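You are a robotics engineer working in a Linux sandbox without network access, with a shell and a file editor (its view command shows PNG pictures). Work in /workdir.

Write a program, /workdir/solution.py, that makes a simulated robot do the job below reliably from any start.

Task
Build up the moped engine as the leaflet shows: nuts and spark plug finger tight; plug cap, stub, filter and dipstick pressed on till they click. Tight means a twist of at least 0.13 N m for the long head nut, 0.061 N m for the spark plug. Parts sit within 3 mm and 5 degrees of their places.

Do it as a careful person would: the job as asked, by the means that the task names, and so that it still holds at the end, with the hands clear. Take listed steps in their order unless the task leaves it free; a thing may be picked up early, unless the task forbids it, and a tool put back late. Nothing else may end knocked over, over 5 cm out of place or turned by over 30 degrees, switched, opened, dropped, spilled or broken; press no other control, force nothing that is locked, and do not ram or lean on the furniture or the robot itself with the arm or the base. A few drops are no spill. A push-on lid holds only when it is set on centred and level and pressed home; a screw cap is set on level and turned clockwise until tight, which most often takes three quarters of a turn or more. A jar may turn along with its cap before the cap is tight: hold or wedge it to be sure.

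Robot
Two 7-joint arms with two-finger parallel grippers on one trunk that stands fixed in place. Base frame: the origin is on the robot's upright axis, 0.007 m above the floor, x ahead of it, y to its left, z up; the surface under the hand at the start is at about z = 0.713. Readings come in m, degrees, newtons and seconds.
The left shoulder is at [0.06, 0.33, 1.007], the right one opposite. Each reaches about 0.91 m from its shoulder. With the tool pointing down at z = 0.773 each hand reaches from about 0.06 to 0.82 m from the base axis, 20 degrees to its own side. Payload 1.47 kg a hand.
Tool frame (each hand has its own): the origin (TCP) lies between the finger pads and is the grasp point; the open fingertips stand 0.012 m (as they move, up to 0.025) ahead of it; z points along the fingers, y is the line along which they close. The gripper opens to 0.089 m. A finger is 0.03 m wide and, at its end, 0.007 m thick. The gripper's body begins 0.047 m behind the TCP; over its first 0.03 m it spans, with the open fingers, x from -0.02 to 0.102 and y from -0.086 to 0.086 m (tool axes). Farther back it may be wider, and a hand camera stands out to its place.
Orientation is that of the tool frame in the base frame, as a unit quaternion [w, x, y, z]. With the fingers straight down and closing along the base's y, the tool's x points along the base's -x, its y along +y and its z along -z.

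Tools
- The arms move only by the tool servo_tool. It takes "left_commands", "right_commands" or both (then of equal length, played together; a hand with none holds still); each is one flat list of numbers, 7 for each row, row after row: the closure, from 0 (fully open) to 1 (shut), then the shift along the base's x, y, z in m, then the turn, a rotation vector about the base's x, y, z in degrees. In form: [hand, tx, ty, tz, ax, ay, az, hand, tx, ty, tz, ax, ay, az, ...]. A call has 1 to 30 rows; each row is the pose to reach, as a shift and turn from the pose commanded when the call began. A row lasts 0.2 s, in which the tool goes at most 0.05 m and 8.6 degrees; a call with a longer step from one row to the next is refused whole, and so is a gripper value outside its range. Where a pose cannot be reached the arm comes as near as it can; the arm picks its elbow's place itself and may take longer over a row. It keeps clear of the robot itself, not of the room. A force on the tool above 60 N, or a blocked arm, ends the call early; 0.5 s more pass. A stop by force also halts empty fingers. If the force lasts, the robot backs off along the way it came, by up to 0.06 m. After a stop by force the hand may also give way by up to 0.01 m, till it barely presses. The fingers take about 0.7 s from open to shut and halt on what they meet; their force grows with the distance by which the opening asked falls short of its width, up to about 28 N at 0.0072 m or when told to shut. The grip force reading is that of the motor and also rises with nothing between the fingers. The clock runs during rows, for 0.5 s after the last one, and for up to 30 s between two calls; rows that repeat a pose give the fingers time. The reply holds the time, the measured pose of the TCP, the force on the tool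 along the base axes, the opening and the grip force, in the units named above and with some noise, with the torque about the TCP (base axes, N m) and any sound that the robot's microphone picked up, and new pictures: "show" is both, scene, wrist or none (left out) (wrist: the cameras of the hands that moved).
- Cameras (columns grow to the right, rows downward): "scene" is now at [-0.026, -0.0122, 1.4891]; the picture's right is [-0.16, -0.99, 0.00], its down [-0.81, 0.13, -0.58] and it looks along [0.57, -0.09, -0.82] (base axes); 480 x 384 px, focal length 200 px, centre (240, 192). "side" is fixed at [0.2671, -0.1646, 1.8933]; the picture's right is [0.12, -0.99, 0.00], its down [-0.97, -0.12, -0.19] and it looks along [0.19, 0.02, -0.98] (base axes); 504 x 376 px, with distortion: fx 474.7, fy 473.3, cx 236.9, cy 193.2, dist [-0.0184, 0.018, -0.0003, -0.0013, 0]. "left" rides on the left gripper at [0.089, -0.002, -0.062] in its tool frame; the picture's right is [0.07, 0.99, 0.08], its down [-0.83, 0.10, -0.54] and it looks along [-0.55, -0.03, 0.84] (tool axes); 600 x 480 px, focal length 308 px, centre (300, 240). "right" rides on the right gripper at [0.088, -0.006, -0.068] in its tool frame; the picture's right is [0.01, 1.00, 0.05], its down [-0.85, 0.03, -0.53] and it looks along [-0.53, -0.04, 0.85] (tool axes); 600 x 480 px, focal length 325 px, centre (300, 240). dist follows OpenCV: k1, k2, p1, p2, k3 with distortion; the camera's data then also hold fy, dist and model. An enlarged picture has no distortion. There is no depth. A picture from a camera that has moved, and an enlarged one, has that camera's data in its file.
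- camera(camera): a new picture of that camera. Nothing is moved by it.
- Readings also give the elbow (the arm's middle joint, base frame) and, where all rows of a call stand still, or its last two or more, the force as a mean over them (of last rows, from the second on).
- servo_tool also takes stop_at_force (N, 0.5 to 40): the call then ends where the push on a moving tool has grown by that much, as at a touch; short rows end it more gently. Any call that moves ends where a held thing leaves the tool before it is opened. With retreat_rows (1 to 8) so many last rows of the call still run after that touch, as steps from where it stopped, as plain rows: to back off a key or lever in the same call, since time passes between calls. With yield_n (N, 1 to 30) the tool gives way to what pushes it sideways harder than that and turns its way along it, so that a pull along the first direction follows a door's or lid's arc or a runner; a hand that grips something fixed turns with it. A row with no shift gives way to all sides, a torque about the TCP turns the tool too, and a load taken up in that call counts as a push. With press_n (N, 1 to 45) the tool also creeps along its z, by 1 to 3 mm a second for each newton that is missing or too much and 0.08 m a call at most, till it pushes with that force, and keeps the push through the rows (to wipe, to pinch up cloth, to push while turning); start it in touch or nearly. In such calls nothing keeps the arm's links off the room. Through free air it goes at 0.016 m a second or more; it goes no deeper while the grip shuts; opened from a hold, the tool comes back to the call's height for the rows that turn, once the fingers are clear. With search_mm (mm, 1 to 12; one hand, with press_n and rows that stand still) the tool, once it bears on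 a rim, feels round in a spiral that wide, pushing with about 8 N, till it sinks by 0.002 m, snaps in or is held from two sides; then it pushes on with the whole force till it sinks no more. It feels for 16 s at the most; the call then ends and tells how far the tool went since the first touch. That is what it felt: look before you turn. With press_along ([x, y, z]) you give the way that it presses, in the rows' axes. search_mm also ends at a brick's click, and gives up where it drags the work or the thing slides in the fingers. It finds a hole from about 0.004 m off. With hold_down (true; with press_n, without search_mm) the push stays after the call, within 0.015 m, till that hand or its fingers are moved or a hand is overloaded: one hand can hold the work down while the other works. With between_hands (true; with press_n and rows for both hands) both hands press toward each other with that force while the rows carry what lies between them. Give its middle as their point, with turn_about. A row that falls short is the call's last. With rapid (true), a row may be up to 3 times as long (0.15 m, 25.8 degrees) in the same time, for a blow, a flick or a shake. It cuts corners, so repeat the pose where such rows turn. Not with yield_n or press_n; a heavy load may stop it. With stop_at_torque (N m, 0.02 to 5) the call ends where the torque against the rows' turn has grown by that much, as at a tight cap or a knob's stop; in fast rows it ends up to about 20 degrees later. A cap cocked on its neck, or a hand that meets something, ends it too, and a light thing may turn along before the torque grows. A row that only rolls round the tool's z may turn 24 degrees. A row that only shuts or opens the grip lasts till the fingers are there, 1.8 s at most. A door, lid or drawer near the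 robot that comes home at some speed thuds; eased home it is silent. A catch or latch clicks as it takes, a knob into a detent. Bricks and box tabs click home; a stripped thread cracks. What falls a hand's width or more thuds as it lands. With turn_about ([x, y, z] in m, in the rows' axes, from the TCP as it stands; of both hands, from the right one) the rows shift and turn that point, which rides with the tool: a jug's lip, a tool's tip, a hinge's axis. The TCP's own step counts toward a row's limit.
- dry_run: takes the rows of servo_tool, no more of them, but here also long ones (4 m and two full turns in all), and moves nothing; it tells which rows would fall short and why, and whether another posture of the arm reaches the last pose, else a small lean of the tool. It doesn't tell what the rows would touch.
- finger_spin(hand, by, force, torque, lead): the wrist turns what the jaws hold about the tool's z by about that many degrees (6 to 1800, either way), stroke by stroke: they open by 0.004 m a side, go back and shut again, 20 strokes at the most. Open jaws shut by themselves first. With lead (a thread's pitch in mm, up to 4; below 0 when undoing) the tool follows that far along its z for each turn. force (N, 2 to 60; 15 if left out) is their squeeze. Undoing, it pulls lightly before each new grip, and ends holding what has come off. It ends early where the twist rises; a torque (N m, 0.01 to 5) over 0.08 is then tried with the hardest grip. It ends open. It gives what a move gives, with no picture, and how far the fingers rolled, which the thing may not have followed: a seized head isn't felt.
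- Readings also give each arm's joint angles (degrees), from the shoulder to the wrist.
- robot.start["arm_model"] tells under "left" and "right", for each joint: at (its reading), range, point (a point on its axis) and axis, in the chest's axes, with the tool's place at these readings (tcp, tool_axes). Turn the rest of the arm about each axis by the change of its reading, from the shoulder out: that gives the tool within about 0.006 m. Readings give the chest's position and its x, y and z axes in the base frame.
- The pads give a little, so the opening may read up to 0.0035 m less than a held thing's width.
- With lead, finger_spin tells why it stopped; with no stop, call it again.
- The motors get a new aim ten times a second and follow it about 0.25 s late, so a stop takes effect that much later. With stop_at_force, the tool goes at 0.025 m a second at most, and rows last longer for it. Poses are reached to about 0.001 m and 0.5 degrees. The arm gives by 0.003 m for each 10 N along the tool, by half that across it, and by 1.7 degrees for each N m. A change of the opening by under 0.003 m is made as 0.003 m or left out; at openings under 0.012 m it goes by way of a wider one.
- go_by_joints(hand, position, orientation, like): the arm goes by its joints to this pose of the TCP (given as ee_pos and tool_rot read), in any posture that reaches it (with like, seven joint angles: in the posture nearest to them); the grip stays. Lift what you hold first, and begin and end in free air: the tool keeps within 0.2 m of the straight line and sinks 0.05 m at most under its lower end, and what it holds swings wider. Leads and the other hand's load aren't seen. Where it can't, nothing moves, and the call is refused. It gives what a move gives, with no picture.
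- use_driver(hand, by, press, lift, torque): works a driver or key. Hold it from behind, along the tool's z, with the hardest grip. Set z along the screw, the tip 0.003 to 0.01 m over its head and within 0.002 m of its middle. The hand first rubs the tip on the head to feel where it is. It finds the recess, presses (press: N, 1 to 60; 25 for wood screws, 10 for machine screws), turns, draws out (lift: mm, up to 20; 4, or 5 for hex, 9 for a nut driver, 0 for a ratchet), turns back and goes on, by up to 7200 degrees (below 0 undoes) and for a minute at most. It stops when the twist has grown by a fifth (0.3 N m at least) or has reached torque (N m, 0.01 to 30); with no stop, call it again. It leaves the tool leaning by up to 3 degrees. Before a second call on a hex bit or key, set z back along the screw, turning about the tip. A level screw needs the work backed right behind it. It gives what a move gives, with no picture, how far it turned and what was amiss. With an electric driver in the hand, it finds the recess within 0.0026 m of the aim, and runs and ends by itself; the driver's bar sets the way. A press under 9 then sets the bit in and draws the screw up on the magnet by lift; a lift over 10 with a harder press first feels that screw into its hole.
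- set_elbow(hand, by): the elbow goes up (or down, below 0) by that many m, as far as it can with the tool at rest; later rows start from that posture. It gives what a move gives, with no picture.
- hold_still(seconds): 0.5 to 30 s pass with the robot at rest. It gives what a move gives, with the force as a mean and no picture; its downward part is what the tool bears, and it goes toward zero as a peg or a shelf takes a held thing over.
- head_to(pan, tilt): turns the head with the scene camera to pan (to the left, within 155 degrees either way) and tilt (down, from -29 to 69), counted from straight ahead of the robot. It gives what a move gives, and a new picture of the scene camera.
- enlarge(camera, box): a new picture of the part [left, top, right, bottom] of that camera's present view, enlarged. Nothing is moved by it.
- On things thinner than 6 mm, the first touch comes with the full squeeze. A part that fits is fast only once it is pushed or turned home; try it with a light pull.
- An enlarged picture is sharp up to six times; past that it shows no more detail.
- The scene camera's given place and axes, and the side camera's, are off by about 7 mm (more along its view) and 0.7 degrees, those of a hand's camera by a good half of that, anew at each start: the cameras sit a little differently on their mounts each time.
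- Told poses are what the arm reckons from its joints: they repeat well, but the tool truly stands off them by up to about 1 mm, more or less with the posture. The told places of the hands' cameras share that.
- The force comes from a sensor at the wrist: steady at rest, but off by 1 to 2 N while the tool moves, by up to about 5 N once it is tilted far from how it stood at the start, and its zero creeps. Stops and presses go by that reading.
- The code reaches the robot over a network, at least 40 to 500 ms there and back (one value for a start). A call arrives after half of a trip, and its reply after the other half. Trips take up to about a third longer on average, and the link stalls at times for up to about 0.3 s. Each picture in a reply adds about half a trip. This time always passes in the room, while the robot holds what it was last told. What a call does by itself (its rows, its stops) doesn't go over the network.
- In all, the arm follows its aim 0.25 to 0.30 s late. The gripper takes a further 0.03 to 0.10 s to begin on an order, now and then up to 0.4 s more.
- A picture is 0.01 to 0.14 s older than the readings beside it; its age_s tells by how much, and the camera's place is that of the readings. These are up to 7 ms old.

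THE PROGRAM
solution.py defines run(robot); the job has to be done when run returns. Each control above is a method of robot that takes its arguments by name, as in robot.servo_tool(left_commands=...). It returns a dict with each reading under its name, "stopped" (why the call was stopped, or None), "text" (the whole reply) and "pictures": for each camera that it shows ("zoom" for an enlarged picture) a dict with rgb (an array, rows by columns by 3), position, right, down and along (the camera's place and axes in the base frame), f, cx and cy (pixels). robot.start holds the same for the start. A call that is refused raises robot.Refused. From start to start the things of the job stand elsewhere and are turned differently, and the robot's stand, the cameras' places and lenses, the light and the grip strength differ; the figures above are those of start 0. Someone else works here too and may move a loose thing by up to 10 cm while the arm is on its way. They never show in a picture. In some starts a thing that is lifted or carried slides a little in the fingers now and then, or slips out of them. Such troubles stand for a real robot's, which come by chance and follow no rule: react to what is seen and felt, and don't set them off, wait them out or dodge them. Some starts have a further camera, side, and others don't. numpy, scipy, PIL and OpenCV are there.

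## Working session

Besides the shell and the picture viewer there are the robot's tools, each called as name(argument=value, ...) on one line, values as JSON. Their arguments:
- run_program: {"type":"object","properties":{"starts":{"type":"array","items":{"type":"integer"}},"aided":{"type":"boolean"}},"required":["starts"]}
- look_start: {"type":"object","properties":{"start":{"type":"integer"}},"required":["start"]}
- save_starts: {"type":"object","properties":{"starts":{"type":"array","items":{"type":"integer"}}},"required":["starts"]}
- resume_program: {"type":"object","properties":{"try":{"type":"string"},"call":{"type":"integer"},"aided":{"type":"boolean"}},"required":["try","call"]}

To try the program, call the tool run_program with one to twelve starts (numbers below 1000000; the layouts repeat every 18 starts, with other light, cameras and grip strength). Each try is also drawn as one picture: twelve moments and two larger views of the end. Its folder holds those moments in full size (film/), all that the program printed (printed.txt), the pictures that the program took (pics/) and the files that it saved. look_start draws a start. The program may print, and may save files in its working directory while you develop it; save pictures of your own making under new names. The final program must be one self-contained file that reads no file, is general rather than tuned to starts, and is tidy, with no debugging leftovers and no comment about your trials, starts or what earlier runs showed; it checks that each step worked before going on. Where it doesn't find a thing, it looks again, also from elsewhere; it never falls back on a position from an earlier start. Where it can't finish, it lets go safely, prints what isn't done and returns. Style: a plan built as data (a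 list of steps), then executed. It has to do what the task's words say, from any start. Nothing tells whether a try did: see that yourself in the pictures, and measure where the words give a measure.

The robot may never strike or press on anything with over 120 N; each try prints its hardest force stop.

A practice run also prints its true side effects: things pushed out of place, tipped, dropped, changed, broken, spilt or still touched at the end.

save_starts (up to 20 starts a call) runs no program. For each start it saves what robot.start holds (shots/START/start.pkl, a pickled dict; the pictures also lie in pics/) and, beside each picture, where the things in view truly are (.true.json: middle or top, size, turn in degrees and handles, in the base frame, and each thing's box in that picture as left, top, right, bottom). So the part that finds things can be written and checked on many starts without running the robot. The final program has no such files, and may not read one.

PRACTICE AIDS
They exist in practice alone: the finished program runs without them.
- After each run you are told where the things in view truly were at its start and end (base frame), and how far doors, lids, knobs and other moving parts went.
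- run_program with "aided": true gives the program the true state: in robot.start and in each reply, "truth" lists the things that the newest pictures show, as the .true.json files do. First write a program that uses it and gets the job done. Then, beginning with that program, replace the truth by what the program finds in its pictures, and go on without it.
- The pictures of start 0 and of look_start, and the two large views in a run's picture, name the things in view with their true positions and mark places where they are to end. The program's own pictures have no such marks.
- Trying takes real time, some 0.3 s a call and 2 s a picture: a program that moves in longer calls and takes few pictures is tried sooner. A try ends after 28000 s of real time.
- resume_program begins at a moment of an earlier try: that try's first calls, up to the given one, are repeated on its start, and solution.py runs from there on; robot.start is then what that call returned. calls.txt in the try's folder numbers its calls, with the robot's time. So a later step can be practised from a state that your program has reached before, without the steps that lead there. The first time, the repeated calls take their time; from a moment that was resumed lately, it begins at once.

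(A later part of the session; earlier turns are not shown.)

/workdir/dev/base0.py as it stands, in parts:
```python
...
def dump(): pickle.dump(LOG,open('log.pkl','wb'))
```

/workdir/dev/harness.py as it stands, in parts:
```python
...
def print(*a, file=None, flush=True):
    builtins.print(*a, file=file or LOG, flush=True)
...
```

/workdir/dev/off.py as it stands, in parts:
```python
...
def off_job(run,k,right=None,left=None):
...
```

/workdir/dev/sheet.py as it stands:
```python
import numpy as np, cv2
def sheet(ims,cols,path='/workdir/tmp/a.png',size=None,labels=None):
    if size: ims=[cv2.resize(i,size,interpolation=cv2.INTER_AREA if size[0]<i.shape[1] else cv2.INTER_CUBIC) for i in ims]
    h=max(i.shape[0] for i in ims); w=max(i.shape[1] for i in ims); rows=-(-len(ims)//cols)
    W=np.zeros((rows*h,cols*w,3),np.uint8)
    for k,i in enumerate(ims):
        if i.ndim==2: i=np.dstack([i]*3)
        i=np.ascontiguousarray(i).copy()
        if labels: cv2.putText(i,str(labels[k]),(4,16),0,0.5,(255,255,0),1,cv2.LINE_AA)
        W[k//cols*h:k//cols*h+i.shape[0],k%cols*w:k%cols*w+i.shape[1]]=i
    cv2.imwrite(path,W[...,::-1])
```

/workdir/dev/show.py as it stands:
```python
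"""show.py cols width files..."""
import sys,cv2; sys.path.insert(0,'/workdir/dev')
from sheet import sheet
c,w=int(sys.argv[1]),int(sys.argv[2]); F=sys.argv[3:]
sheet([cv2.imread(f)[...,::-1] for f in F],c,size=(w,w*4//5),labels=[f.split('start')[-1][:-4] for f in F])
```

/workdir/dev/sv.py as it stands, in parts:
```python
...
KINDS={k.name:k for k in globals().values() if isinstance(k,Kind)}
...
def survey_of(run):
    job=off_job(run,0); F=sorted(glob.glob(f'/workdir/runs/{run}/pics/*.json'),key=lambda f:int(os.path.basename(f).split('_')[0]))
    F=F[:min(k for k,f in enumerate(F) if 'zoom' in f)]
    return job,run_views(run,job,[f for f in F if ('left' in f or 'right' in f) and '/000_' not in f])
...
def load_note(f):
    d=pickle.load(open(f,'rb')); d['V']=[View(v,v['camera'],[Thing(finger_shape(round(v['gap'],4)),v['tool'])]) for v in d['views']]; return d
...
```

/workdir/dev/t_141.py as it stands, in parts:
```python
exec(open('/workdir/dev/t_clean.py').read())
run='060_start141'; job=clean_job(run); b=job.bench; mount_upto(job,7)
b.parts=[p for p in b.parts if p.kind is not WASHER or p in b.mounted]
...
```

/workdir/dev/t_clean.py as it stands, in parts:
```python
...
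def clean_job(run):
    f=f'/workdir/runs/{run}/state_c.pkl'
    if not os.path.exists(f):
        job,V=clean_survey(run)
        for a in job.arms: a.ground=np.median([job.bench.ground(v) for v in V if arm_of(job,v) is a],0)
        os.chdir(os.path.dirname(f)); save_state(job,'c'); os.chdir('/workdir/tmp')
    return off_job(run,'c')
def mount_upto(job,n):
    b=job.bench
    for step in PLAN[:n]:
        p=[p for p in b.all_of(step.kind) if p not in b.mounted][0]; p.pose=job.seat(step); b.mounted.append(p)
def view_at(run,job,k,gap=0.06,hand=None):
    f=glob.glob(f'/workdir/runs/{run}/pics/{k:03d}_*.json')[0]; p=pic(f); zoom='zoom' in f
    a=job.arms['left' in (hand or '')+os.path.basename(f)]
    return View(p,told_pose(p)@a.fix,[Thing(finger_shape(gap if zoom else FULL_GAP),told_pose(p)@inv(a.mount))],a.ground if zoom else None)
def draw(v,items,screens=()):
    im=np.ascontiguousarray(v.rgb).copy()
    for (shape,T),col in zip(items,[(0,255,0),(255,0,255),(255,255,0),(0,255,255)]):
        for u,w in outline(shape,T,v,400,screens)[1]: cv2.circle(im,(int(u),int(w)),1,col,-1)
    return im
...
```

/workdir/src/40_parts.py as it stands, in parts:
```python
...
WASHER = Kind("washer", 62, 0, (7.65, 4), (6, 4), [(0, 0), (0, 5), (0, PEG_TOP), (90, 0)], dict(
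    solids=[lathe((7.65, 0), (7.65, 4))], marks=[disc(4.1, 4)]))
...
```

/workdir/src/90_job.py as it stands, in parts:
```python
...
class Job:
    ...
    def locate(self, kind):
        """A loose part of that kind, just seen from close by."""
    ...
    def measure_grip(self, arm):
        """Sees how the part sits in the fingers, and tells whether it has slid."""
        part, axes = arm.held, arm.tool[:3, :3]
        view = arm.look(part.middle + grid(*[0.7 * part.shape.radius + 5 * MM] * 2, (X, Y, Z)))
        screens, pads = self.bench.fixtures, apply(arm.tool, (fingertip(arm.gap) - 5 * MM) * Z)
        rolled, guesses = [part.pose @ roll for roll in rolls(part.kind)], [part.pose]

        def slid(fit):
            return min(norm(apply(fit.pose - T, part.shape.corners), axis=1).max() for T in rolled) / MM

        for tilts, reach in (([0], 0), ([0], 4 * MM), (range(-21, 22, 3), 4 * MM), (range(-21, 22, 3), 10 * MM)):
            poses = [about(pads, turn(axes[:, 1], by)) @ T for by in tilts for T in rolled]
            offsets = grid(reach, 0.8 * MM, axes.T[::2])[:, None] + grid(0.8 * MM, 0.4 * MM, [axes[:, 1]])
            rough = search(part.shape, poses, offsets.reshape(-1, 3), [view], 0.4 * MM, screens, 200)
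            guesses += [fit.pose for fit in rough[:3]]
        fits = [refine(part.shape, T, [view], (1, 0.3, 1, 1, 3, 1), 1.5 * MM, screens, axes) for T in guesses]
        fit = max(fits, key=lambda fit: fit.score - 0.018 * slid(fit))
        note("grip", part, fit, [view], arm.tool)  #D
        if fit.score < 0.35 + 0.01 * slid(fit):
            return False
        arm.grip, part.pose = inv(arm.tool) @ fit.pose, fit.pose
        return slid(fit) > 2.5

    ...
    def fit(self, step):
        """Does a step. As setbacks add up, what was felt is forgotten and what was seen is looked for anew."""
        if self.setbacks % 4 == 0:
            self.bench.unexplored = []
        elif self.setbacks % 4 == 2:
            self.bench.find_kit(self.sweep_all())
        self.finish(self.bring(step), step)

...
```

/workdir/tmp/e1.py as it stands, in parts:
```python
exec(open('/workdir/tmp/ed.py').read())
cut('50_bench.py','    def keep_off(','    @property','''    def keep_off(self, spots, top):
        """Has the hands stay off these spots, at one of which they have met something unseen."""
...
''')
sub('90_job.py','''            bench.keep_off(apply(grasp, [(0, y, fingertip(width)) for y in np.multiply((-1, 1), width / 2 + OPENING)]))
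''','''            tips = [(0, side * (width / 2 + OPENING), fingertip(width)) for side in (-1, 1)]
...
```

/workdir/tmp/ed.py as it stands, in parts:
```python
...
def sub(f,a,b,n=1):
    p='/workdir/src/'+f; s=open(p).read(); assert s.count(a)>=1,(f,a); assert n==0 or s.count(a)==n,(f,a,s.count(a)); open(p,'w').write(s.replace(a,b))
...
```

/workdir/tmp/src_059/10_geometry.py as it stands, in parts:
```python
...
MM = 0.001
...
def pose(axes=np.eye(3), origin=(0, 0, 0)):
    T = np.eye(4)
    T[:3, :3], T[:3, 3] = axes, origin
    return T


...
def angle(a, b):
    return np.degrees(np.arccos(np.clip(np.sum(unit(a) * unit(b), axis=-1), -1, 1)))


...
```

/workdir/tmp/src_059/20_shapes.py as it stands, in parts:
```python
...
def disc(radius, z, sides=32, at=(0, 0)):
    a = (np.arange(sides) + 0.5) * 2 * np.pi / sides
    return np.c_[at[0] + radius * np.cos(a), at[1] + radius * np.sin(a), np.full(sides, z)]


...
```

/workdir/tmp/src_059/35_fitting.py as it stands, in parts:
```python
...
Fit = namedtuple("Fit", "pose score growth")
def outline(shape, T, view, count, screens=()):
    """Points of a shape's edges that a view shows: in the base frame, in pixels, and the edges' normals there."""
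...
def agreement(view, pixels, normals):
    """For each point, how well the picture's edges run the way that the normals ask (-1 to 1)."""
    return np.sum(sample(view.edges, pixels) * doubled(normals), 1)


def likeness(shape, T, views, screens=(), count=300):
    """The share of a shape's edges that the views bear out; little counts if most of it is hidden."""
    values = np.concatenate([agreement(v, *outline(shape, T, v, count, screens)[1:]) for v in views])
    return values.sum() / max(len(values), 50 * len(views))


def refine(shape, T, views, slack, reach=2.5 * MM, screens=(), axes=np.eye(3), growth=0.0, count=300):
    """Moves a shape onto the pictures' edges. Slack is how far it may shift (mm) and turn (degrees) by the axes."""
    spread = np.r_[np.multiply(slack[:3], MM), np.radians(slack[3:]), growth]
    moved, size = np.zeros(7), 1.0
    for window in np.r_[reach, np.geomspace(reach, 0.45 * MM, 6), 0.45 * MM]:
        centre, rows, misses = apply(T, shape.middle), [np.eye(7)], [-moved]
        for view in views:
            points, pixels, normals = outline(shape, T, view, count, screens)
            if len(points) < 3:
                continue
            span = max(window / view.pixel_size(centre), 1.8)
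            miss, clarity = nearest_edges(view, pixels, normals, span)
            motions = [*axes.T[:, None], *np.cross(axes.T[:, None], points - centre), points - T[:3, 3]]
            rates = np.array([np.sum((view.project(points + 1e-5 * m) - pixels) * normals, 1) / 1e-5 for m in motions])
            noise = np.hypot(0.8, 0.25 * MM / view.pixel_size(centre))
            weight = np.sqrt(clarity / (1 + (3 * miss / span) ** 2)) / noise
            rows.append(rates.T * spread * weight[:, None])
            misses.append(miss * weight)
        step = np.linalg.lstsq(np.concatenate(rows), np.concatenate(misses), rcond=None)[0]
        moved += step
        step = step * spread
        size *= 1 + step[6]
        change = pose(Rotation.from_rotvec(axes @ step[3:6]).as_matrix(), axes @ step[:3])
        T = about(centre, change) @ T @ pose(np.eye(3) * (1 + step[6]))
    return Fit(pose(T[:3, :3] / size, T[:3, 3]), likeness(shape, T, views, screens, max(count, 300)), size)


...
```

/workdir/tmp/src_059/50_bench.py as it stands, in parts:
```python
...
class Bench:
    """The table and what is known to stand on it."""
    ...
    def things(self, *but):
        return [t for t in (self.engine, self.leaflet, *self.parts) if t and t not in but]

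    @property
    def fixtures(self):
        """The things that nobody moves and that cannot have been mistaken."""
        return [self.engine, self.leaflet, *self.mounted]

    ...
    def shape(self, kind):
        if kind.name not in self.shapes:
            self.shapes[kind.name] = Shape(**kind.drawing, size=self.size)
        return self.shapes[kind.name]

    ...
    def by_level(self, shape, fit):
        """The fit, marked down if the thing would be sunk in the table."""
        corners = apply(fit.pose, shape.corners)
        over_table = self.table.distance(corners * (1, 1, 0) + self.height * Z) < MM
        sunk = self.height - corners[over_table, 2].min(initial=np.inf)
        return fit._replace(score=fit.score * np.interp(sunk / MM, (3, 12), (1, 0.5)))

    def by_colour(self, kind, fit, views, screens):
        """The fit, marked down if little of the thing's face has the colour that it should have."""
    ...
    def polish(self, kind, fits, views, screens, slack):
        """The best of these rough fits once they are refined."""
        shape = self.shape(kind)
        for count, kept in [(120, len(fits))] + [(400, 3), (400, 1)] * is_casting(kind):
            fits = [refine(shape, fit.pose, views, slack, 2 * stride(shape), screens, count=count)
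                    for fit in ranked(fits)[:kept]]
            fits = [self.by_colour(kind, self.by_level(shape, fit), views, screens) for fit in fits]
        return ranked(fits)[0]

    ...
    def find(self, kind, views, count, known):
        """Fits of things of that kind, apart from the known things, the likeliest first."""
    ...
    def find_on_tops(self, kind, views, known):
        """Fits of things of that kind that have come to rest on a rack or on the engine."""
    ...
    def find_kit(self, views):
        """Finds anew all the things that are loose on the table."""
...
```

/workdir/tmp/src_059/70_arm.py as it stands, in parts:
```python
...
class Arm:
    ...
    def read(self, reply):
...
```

View /workdir/tmp/a.png

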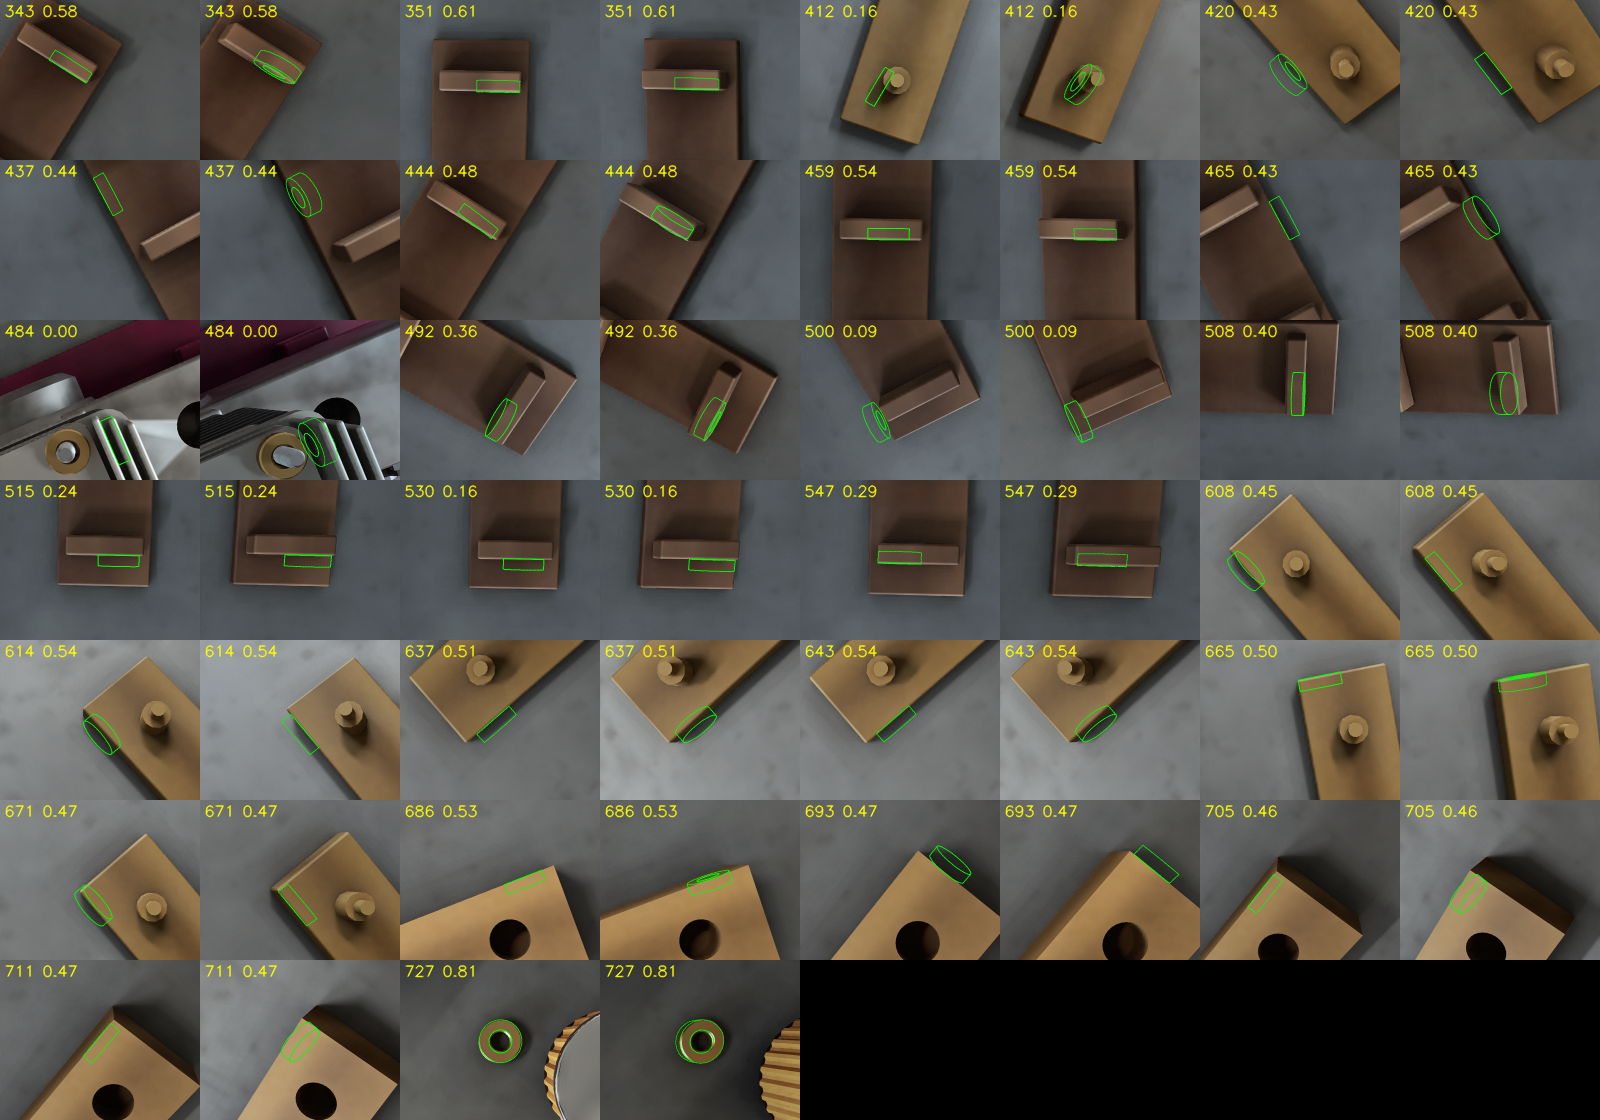

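```bash
cd /workdir && export OMP_NUM_THREADS=1 && ls -d runs/*/ | wc -l; ls runs/*/n*again.pkl | wc -l;  ls runs/*/n*locate.pkl | wc -l; cat > dev/t_weak.py <<'E'
exec(open('/workdir/dev/t_clean.py').read())
def weakest(shape,T,views,screens):
    A=[];N=[]
    for v in views:
        _,px,n=outline(shape,T,v,400,screens)
        if len(px)<5: continue
        a=agreement(v,px,n); ang=np.arctan2(n[:,1],n[:,0])
        w=np.cos(ang[:,None]-np.radians(np.arange(0,180,15)))**4
        A.append(((a@w)/(w.sum(0)+1)).min())
    return np.mean(A) if A else 0
R=[];ims=[];L=[]
for run in sorted({f.split('/')[-2] for f in glob.glob('/workdir/runs/*/n*again.pkl')}):
    try: job=off_job(run,0)
    except Exception as e: continue
    b=job.bench
    for f in sorted(glob.glob(f'/workdir/runs/{run}/n*again.pkl')+glob.glob(f'/workdir/runs/{run}/n*locate.pkl')):
        d=load_note(f); kind=KINDS[d['kind']]; fit=Fit(*d['fit']); sh=b.shape(kind)
        if fit.score<0.42: continue
        w=weakest(sh,fit.pose,d['V'],[b.engine]); t=angle(fit.pose[:3,2],Z)
        R.append((kind.name,f,fit.score,w,t))
        if kind is WASHER and 20<t<160 and 'again' in f or ('again' in f and w<0.15):
            ims.append(draw(d['V'][-1],[(sh,fit.pose)])); L.append(f'{run[:3]}.{run[9:]} {fit.score:.2f} {w:.2f}')
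pickle.dump(R,open('/workdir/tmp/weak.pkl','wb'))
for k in sorted({r[0] for r in R}):
    for lying in (0,1):
        w=[r[3] for r in R if r[0]==k and r[2]>0.56 and (20<r[4]<160)==lying]
        if w: print(k,lying,len(w),np.percentile(w,[0,3,10,50]).round(2))
print(len(ims)); sheet(ims[:64],8,size=(200,160),labels=L)
E
time python dev/t_weak.py
```

```text
180
1256
2514
air filter 0 51 [0.6  0.63 0.66 0.85]
air filter 1 27 [0.38 0.5  0.62 0.69]
base gasket 0 176 [0.4  0.56 0.75 0.91]
copper head gasket 0 144 [0.54 0.77 0.86 0.94]
cylinder barrel 0 109 [0.22 0.58 0.77 0.91]
cylinder barrel 1 68 [-0.22  0.09  0.36  0.54]
cylinder head 0 100 [0.35 0.63 0.66 0.73]
cylinder head 1 35 [0.44 0.49 0.51 0.61]
dipstick 0 3 [0.65 0.65 0.67 0.76]
dipstick 1 69 [0.59 0.63 0.64 0.68]
head nut 1 342 [0.26 0.48 0.58 0.68]
intake stub 0 43 [0.69 0.72 0.74 0.8 ]
intake stub 1 98 [0.36 0.43 0.48 0.61]
plug cap 0 7 [0.5  0.52 0.57 0.71]
plug cap 1 86 [0.53 0.68 0.84 0.94]
spark plug 0 2 [0.59 0.59 0.59 0.61]
spark plug 1 86 [0.44 0.52 0.55 0.63]
washer 0 170 [0.45 0.51 0.57 0.68]
washer 1 10 [-0.62 -0.53 -0.3   0.31]
28
real	0m51.652s
user	0m23.746s
sys	0m17.904s
```

View /workdir/tmp/a.png

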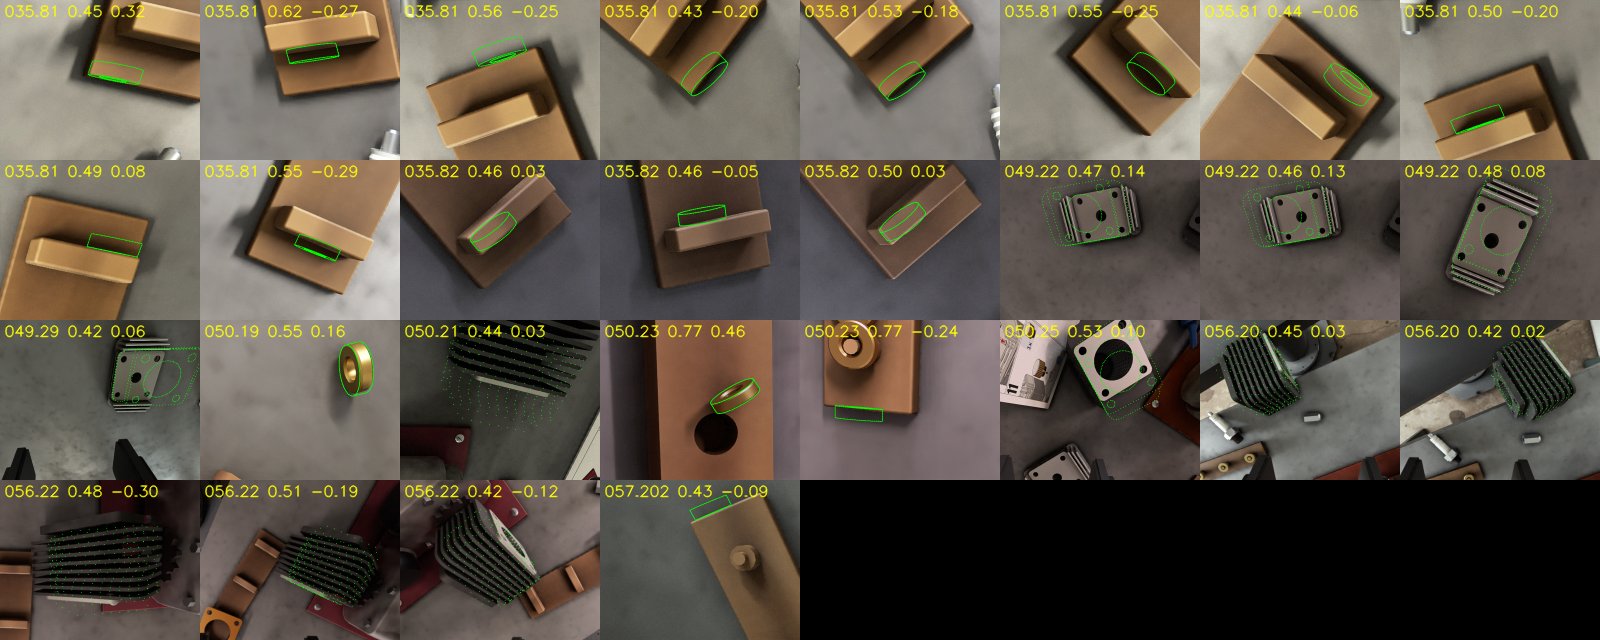

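```bash
cd /workdir && export OMP_NUM_THREADS=1 && python - <<'E'
exec(open('/workdir/tmp/ed.py').read())
sub('90_job.py',"fit = max(fits, key=lambda fit: fit.score - 0.018 * slid(fit))","fit = max(fits, key=lambda fit: fit.score - 0.018 * slid(fit) + 0.02 * (fit is fits[0]))")
sub('35_fitting.py','''def refine(shape, T''','''def by_evenness(shape, fit, views, screens):
    """The fit, marked down if the views bear out only its edges of one direction, as any straight line would."""
    weakest = []
    for view in views:
        _, pixels, normals = outline(shape, fit.pose, view, 300, screens)
        if len(pixels) > 20:
            weights = (normals @ disc(1, 0, 24)[:, :2].T) ** 4
            weakest.append(min(agreement(view, pixels, normals) @ weights / (weights.sum(0) + 1)))
    evenness = np.mean(weakest or [0]) / max(fit.score, 0.1)
    return fit._replace(score=fit.score * np.interp(evenness, (0, 0.5), (0.6, 1)))


def refine(shape, T''')
sub('50_bench.py','''            fits = [self.by_colour(kind, self.by_level(shape, fit), views, screens) for fit in fits]
''','''            fits = [self.by_level(shape, by_evenness(shape, fit, views, screens)) for fit in fits]
            fits = [self.by_colour(kind, fit, views, screens) for fit in fits]
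''')
E
grep -n "def disc" -A5 src/20_shapes.py
cat > dev/t_even.py <<'E'
exec(open('/workdir/dev/t_clean.py').read())
real=by_evenness
for run in sys.argv[1:]:
    job,V=survey_of(run); b=job.bench; res=[]
    for fn in (lambda s,f,v,c:f, real):
        by_evenness=fn; log=[]; find=Bench.find
        def spy(self,kind,views,count,known):
            r=find(self,kind,views,count,known); log.append((kind.name,count,r)); return r
        Bench.find=spy; b.racks=[]; b.mounted=[]; b.find_kit(V); Bench.find=find; res.append(log)
    out=[]
    for (k,c,r0),(_,_,r1) in zip(*res):
        moved=any(min([norm((f.pose-g.pose)[:3,3]) for g in r1[:c]]+[1])>4*MM for f in r0[:c])
        s0=[f.score for f in r0]+[0]*5; s1=[f.score for f in r1]+[0]*5
        if moved or s1[c-1]<s0[c-1]-0.03: out.append(f'{k} {s0[c-1]:.2f}/{s0[c]:.2f}->{s1[c-1]:.2f}/{s1[c]:.2f}'+' MOVED'*moved)
    print(run,out,flush=True)
E
ls runs/*/state_0.pkl | tail -50 | cut -d/ -f2 | tr '\n' ' '
```

```text
3:def disc(radius, z, sides=32, at=(0, 0)):
4-    a = (np.arange(sides) + 0.5) * 2 * np.pi / sides
5-    return np.c_[at[0] + radius * np.cos(a), at[1] + radius * np.sin(a), np.full(sides, z)]
6-
7-
8-def slab(length, width, z, corner=0, at=(0, 0)):
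038_start97 038_start98 042_start109 042_start111 042_start117 049_start18 049_start20 049_start22 049_start24 049_start27 049_start29 050_start19 050_start21 050_start23 050_start25 050_start26 050_start28 051_start19 051_start21 051_start23 051_start27 051_start32 051_start35 052_start19 053_start24 053_start26 053_start27 053_start32 053_start35 054_start121 054_start122 054_start123 054_start125 054_start126 054_start127 054_start128 054_start129 054_start130 056_start124 056_start20 056_start22 056_start29 056_start31 056_start33 057_start200 057_start202 057_start205 057_start209 057_start211 057_start213 
```

```bash
cd /workdir && export OMP_NUM_THREADS=1 && (timeout 560 python dev/t_even.py 054_start121 054_start122 054_start123 054_start125 054_start126 054_start127 054_start128 054_start129 054_start130 > tmp/e1.txt 2>&1 &  timeout 560 python dev/t_even.py 056_start124 057_start200 057_start205 057_start209 057_start211 057_start213 053_start24 053_start26 053_start27 050_start28 050_start23 > tmp/e2.txt 2>&1; wait); cat tmp/e1.txt tmp/e2.txt
```

```text
054_start121 ['head nut 0.43/0.11->0.36/0.07 MOVED']
054_start122 []
054_start123 ['head nut 0.48/0.15->0.48/0.09 MOVED']
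054_start125 ['head nut 0.44/0.14->0.39/0.14']
056_start124 ['head nut 0.44/0.19->0.39/0.15']
057_start200 []
057_start205 ['head nut 0.49/0.12->0.37/0.13 MOVED']
057_start209 ['head nut 0.44/0.20->0.36/0.28 MOVED']
```

```bash
cd /workdir && export OMP_NUM_THREADS=1 && python - <<'E'
exec(open('/workdir/tmp/ed.py').read())
sub('50_bench.py','''            fits = [self.by_level(shape, by_evenness(shape, fit, views, screens)) for fit in fits]
            fits = [self.by_colour(kind, fit, views, screens) for fit in fits]
''','''            fits = [self.by_colour(kind, self.by_level(shape, fit), views, screens) for fit in fits]
        if kind is WASHER:
            fits = [by_evenness(shape, fit, views, screens) if abs(fit.pose[2, 2]) < 0.5 else fit for fit in fits]
''')
E
python dev/t_141.py | grep -v lies
cat > dev/t_141b.py <<'E'
exec(open('/workdir/dev/t_clean.py').read())
run='060_start141'; job=clean_job(run); b=job.bench; mount_upto(job,7)
b.parts=[p for p in b.parts if p.kind is not WASHER or p in b.mounted]
for ks in ([332,336,339],[426,429,432],[472,476,479],[677,680,683]):
    V=[view_at(run,job,k) for k in ks]
    for name,tr in (('things',b.things()),('fixtures',b.fixtures)):
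        fits=b.find(WASHER,V,2,tr)
        print(ks[0],name,[(float(round(f.score,2)),f.pose[:3,3].round(3).tolist(),round(angle(f.pose[:3,2],Z))) for f in fits[:4]])
    fits=b.find_on_tops(WASHER,V,b.things())
    print(ks[0],'tops',[(float(round(f.score,2)),f.pose[:3,3].round(3).tolist(),round(angle(f.pose[:3,2],Z))) for f in fits[:4]],flush=True)
E
python dev/t_141b.py
```

```text
(343, 346) 0.55 tilt 90 bottom 6.1 rackdist 6.1 False [0.26 0.14]
(351, 354) 0.59 tilt 89 bottom 15.5 rackdist 10.7 False [0.22 0.3 ]
(412, 417) 0.1 tilt 90 bottom 0.0 rackdist -2.7 True [-0.11 -0.  ]
(420, 423) 0.26 tilt 88 bottom 3.2 rackdist 6.5 False [-0.13 -0.36]
(437, 440) 0.26 tilt 93 bottom 8.2 rackdist 9.9 False [-0.05  0.02]
(444, 448) 0.37 tilt 90 bottom 0.0 rackdist -0.3 True [-0.12  0.31]
(459, 462) 0.46 tilt 90 bottom 6.1 rackdist 1.9 True [ 0.07 -0.02]
(465, 468) 0.26 tilt 90 bottom 9.7 rackdist 12.5 False [-0.36 -0.3 ]
(484, 488) 0.0 tilt 91 bottom 200.4 rackdist 289.6 False [-0.25  0.02]
(492, 496) 0.35 tilt 86 bottom 19.0 rackdist 12.3 False [ 0.4  -0.08]
(500, 504) 0.09 tilt 90 bottom 0.0 rackdist 4.2 False [-0.1  -0.11]
(508, 512) 0.4 tilt 94 bottom 21.8 rackdist 13.8 False [0.38 0.16]
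(515, 518) 0.24 tilt 90 bottom 13.1 rackdist 5.2 False [-0.08  0.37]
(530, 533) 0.16 tilt 90 bottom 18.3 rackdist 10.4 False [-0.21  0.41]
(547, 550) 0.29 tilt 89 bottom 17.5 rackdist 11.4 False [0.4  0.06]
(608, 611) 0.35 tilt 91 bottom 0.0 rackdist 2.7 False [0.14 0.21]
(614, 618) 0.32 tilt 91 bottom 0.0 rackdist 3.4 False [-0.45 -0.33]
(637, 640) 0.3 tilt 90 bottom 0.0 rackdist 3.6 False [-0.37 -0.44]
(643, 646) 0.32 tilt 90 bottom 0.0 rackdist 3.5 False [-0.45 -0.41]
(665, 668) 0.5 tilt 87 bottom 0.0 rackdist 2.8 False [0.3  0.18]
(671, 674) 0.4 tilt 104 bottom 5.1 rackdist 8.0 False [-0.    0.32]
(686, 689) 0.39 tilt 99 bottom 0.0 rackdist -3.0 True [ 0.27 -0.11]
(693, 696) 0.32 tilt 107 bottom 0.0 rackdist -0.6 True [-0.17  0.11]
(705, 708) 0.3 tilt 100 bottom 3.6 rackdist -3.5 True [-0.06  0.13]
(711, 714) 0.14 tilt 87 bottom 3.6 rackdist -1.9 True [-0.19 -0.  ]
(727, 730) 0.81 tilt 0 bottom 0.0 rackdist 215.3 False [0.65 0.42]
332 things [(0.41, [0.37, 0.259, 0.73], 0), (0.37, [0.367, -0.246, 0.719], 0), (0.36, [0.369, -0.254, 0.73], 0), (0.32, [0.351, 0.168, 0.719], 0)]
332 fixtures [(0.47, [0.368, 0.267, 0.721], 90), (0.41, [0.37, 0.259, 0.73], 0), (0.39, [0.366, -0.248, 0.714], 0), (0.39, [0.352, 0.165, 0.721], 90)]
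332 tops [(0.46, [0.356, 0.114, 0.725], 90), (0.44, [0.366, 0.261, 0.728], 90), (0.36, [0.367, 0.265, 0.72], 0), (0.23, [0.368, 0.209, 0.731], 0)]
426 things [(0.65, [0.622, -0.114, 0.714], 0), (0.32, [0.692, -0.074, 0.714], 0), (0.01, [0.588, -0.398, 0.714], 0), (0.0, [0.562, -0.502, 0.714], 0)]
426 fixtures [(0.65, [0.622, -0.114, 0.714], 0), (0.47, [0.336, -0.394, 0.714], 0), (0.45, [0.361, -0.303, 0.714], 0), (0.44, [0.35, -0.349, 0.714], 0)]
426 tops [(0.69, [0.485, -0.321, 0.731], 0), (0.56, [0.363, 0.173, 0.72], 0), (0.51, [0.363, -0.303, 0.718], 0), (0.47, [0.358, 0.196, 0.72], 0)]
472 things [(0.4, [0.37, 0.266, 0.719], 0), (0.35, [0.371, 0.261, 0.73], 0), (0.34, [0.379, 0.265, 0.721], 90), (0.31, [0.348, 0.261, 0.719], 0)]
472 fixtures [(0.45, [0.66, -0.095, 0.721], 90), (0.41, [0.366, 0.266, 0.721], 90), (0.35, [0.371, 0.261, 0.73], 0), (0.34, [0.373, 0.107, 0.721], 90)]
472 tops [(0.57, [0.531, -0.065, 0.898], 90), (0.44, [0.356, 0.12, 0.727], 90), (0.35, [0.367, 0.261, 0.729], 0), (0.35, [0.379, 0.263, 0.727], 90)]
677 things [(0.43, [0.365, -0.309, 0.73], 0), (0.41, [0.343, -0.396, 0.73], 0), (0.39, [0.481, -0.383, 0.73], 0), (0.38, [0.356, -0.35, 0.73], 0)]
677 fixtures [(0.44, [0.481, -0.384, 0.714], 0), (0.44, [0.361, -0.303, 0.714], 0), (0.42, [0.348, -0.348, 0.714], 0), (0.37, [0.482, -0.317, 0.714], 0)]
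677 tops [(0.59, [0.575, -0.425, 0.75], 0), (0.53, [0.351, -0.349, 0.717], 0), (0.52, [0.363, -0.303, 0.718], 0), (0.45, [0.37, -0.308, 0.734], 90)]
```

```bash
cd /workdir && export OMP_NUM_THREADS=1 && cat > dev/t_edge.py <<'E'
exec(open('/workdir/dev/t_clean.py').read())
R=pickle.load(open('/workdir/tmp/weak.pkl','rb')); ims=[];L=[]
for k,f,s,w,t in R:
    if k=='washer' and 20<t<160 and '035_' not in f:
        run=f.split('/')[-2]; job=off_job(run,0); b=job.bench; d=load_note(f); fit=Fit(*d['fit']); sh=b.shape(WASHER)
        for v in d['V']:
            l=likeness(sh,fit.pose,[v]); e=by_evenness(sh,fit._replace(score=l),[v],[]).score
            ims+=[v.rgb,draw(v,[(sh,fit.pose)])]; L+=[f'{run[:3]}.{run[9:]} {os.path.basename(f)[:5]}',f'{l:.2f} {e:.2f}']
sheet(ims,6,size=(260,208),labels=L)
E
python dev/t_edge.py
```

```text
(no output)
```

View /workdir/tmp/a.png

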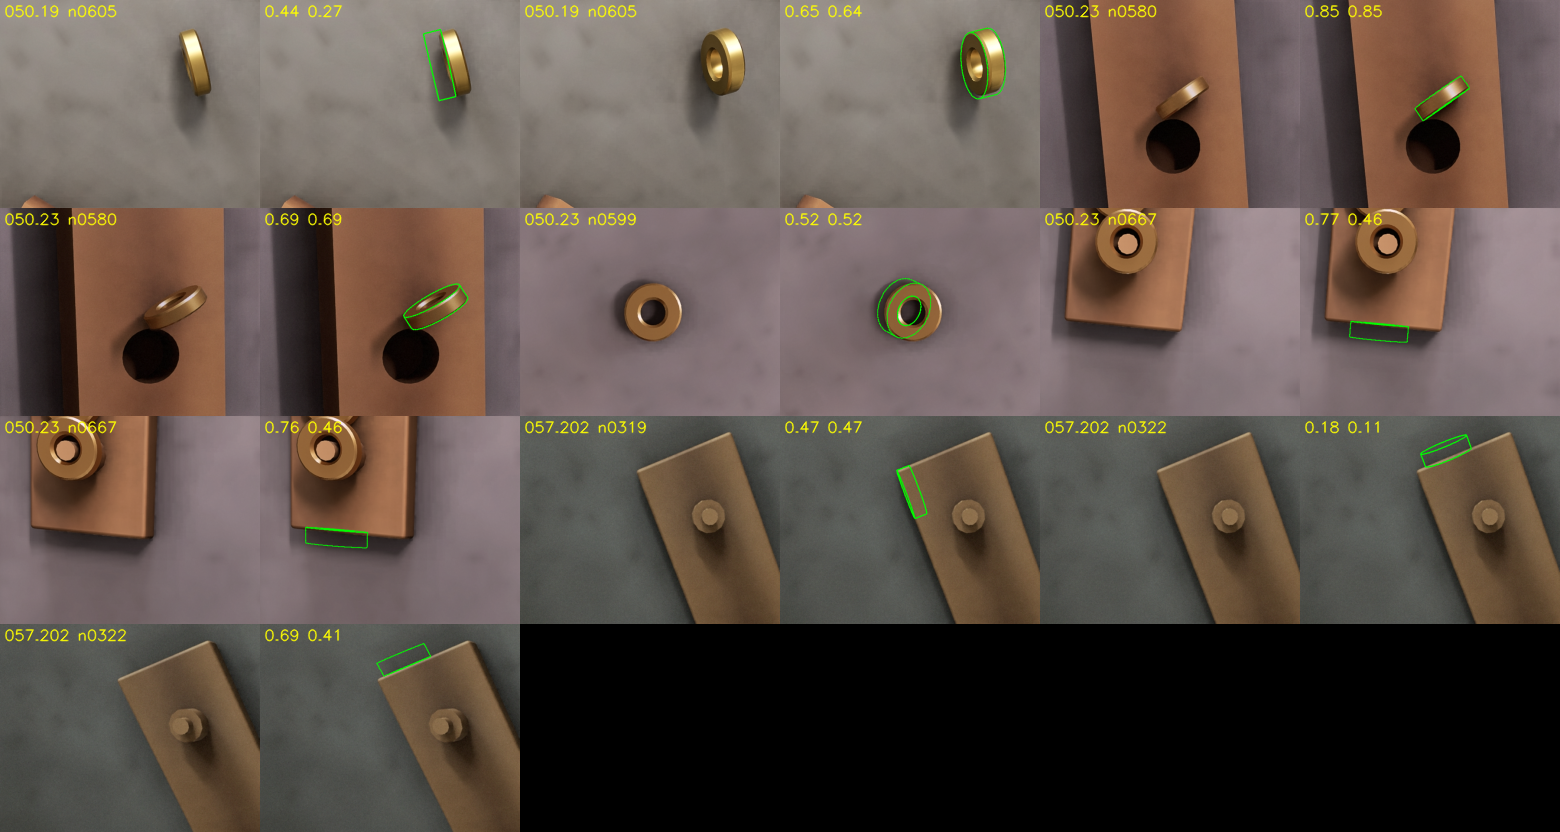

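```bash
cd /workdir && sed -i 's/np.interp(evenness, (0, 0.5), (0.6, 1))/np.interp(evenness, (0, 0.55), (0.6, 1))/' src/35_fitting.py && for r in 140 142 154; do echo == $r; cat runs/060_start$r/printed.txt; ls runs/060_start$r/pics/*.png | sed 's/.*\///' | sort -n | tail -42 | tr '\n' ' '; echo; done; head -c 600 runs/060_start140/calls.txt
```

```text
== 140
Setback: the intake stub does not go on.
The engine is built up.
611_zoom.png 615_zoom.png 623_zoom.png 635_zoom.png 639_zoom.png 643_zoom.png 651_zoom.png 652_zoom.png 656_zoom.png 660_zoom.png 661_zoom.png 665_zoom.png 669_zoom.png 670_zoom.png 674_zoom.png 679_zoom.png 680_zoom.png 684_zoom.png 688_zoom.png 691_zoom.png 697_zoom.png 700_zoom.png 703_zoom.png 711_zoom.png 712_zoom.png 716_zoom.png 723_zoom.png 735_zoom.png 740_zoom.png 745_zoom.png 755_zoom.png 756_zoom.png 760_zoom.png 766_zoom.png 774_zoom.png 777_zoom.png 780_zoom.png 789_zoom.png 790_zoom.png 794_zoom.png 800_zoom.png 809_zoom.png 
== 142
Setback: the fingers did not get the head nut.
The engine is built up.
628_zoom.png 631_zoom.png 632_zoom.png 636_zoom.png 642_zoom.png 650_zoom.png 654_zoom.png 657_zoom.png 663_zoom.png 666_zoom.png 675_zoom.png 680_zoom.png 688_zoom.png 689_zoom.png 693_zoom.png 699_zoom.png 706_zoom.png 711_zoom.png 714_zoom.png 722_zoom.png 723_zoom.png 727_zoom.png 734_zoom.png 745_zoom.png 748_zoom.png 752_zoom.png 758_zoom.png 762_zoom.png 771_zoom.png 774_zoom.png 784_zoom.png 785_zoom.png 790_zoom.png 798_zoom.png 809_zoom.png 813_zoom.png 817_zoom.png 826_zoom.png 827_zoom.png 831_zoom.png 836_zoom.png 848_zoom.png 
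== 154
Setback: the fingers did not get the dipstick.
The engine is built up.
517_zoom.png 527_zoom.png 528_zoom.png 532_zoom.png 538_zoom.png 546_zoom.png 550_zoom.png 553_zoom.png 563_zoom.png 564_zoom.png 568_zoom.png 576_zoom.png 587_zoom.png 591_zoom.png 594_zoom.png 602_zoom.png 603_zoom.png 607_zoom.png 613_zoom.png 625_zoom.png 628_zoom.png 631_zoom.png 640_zoom.png 643_zoom.png 646_right.png 649_right.png 652_right.png 655_zoom.png 658_zoom.png 661_zoom.png 669_zoom.png 670_zoom.png 674_zoom.png 681_zoom.png 686_zoom.png 690_zoom.png 693_zoom.png 701_zoom.png 702_zoom.png 706_zoom.png 712_zoom.png 718_zoom.png 
1 1.3 s head_to
2 5.7 s go_by_joints
3 9.7 s go_by_joints
4 11.1 s head_to
5 12.5 s servo_tool
6 15.3 s go_by_joints
7 18.0 s go_by_joints
8 18.4 s camera
9 21.6 s go_by_joints
10 24.4 s go_by_joints
11 24.8 s camera
12 28.0 s go_by_joints
13 28.4 s camera
14 31.3 s go_by_joints
15 31.6 s camera
16 35.4 s go_by_joints
17 35.8 s camera
18 38.7 s go_by_joints
19 39.0 s camera
20 45.1 s go_by_joints
21 45.4 s camera
22 48.4 s go_by_joints
23 48.8 s camera
24 52.6 s go_by_joints
25 53.7 s servo_tool
26 56.5 s go_by_joints
27 59.1 s go_by_joints
28 59.4 s camera
29 62.5 s go_by_joints
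30 65.2 s go_
```

```bash
cd /workdir/runs && python /workdir/dev/show.py 6 260 $(for k in 635 639 643 651 652 656 660 661 665 669 670 674 679 680 684 688 691 697 700 703 711 712 716 723; do echo 060_start140/pics/${k}_zoom.png; done) $(for k in 625 628 631 640 643 655; do echo 060_start154/pics/${k}_zoom.png; done)
```

```text
(no output)
```

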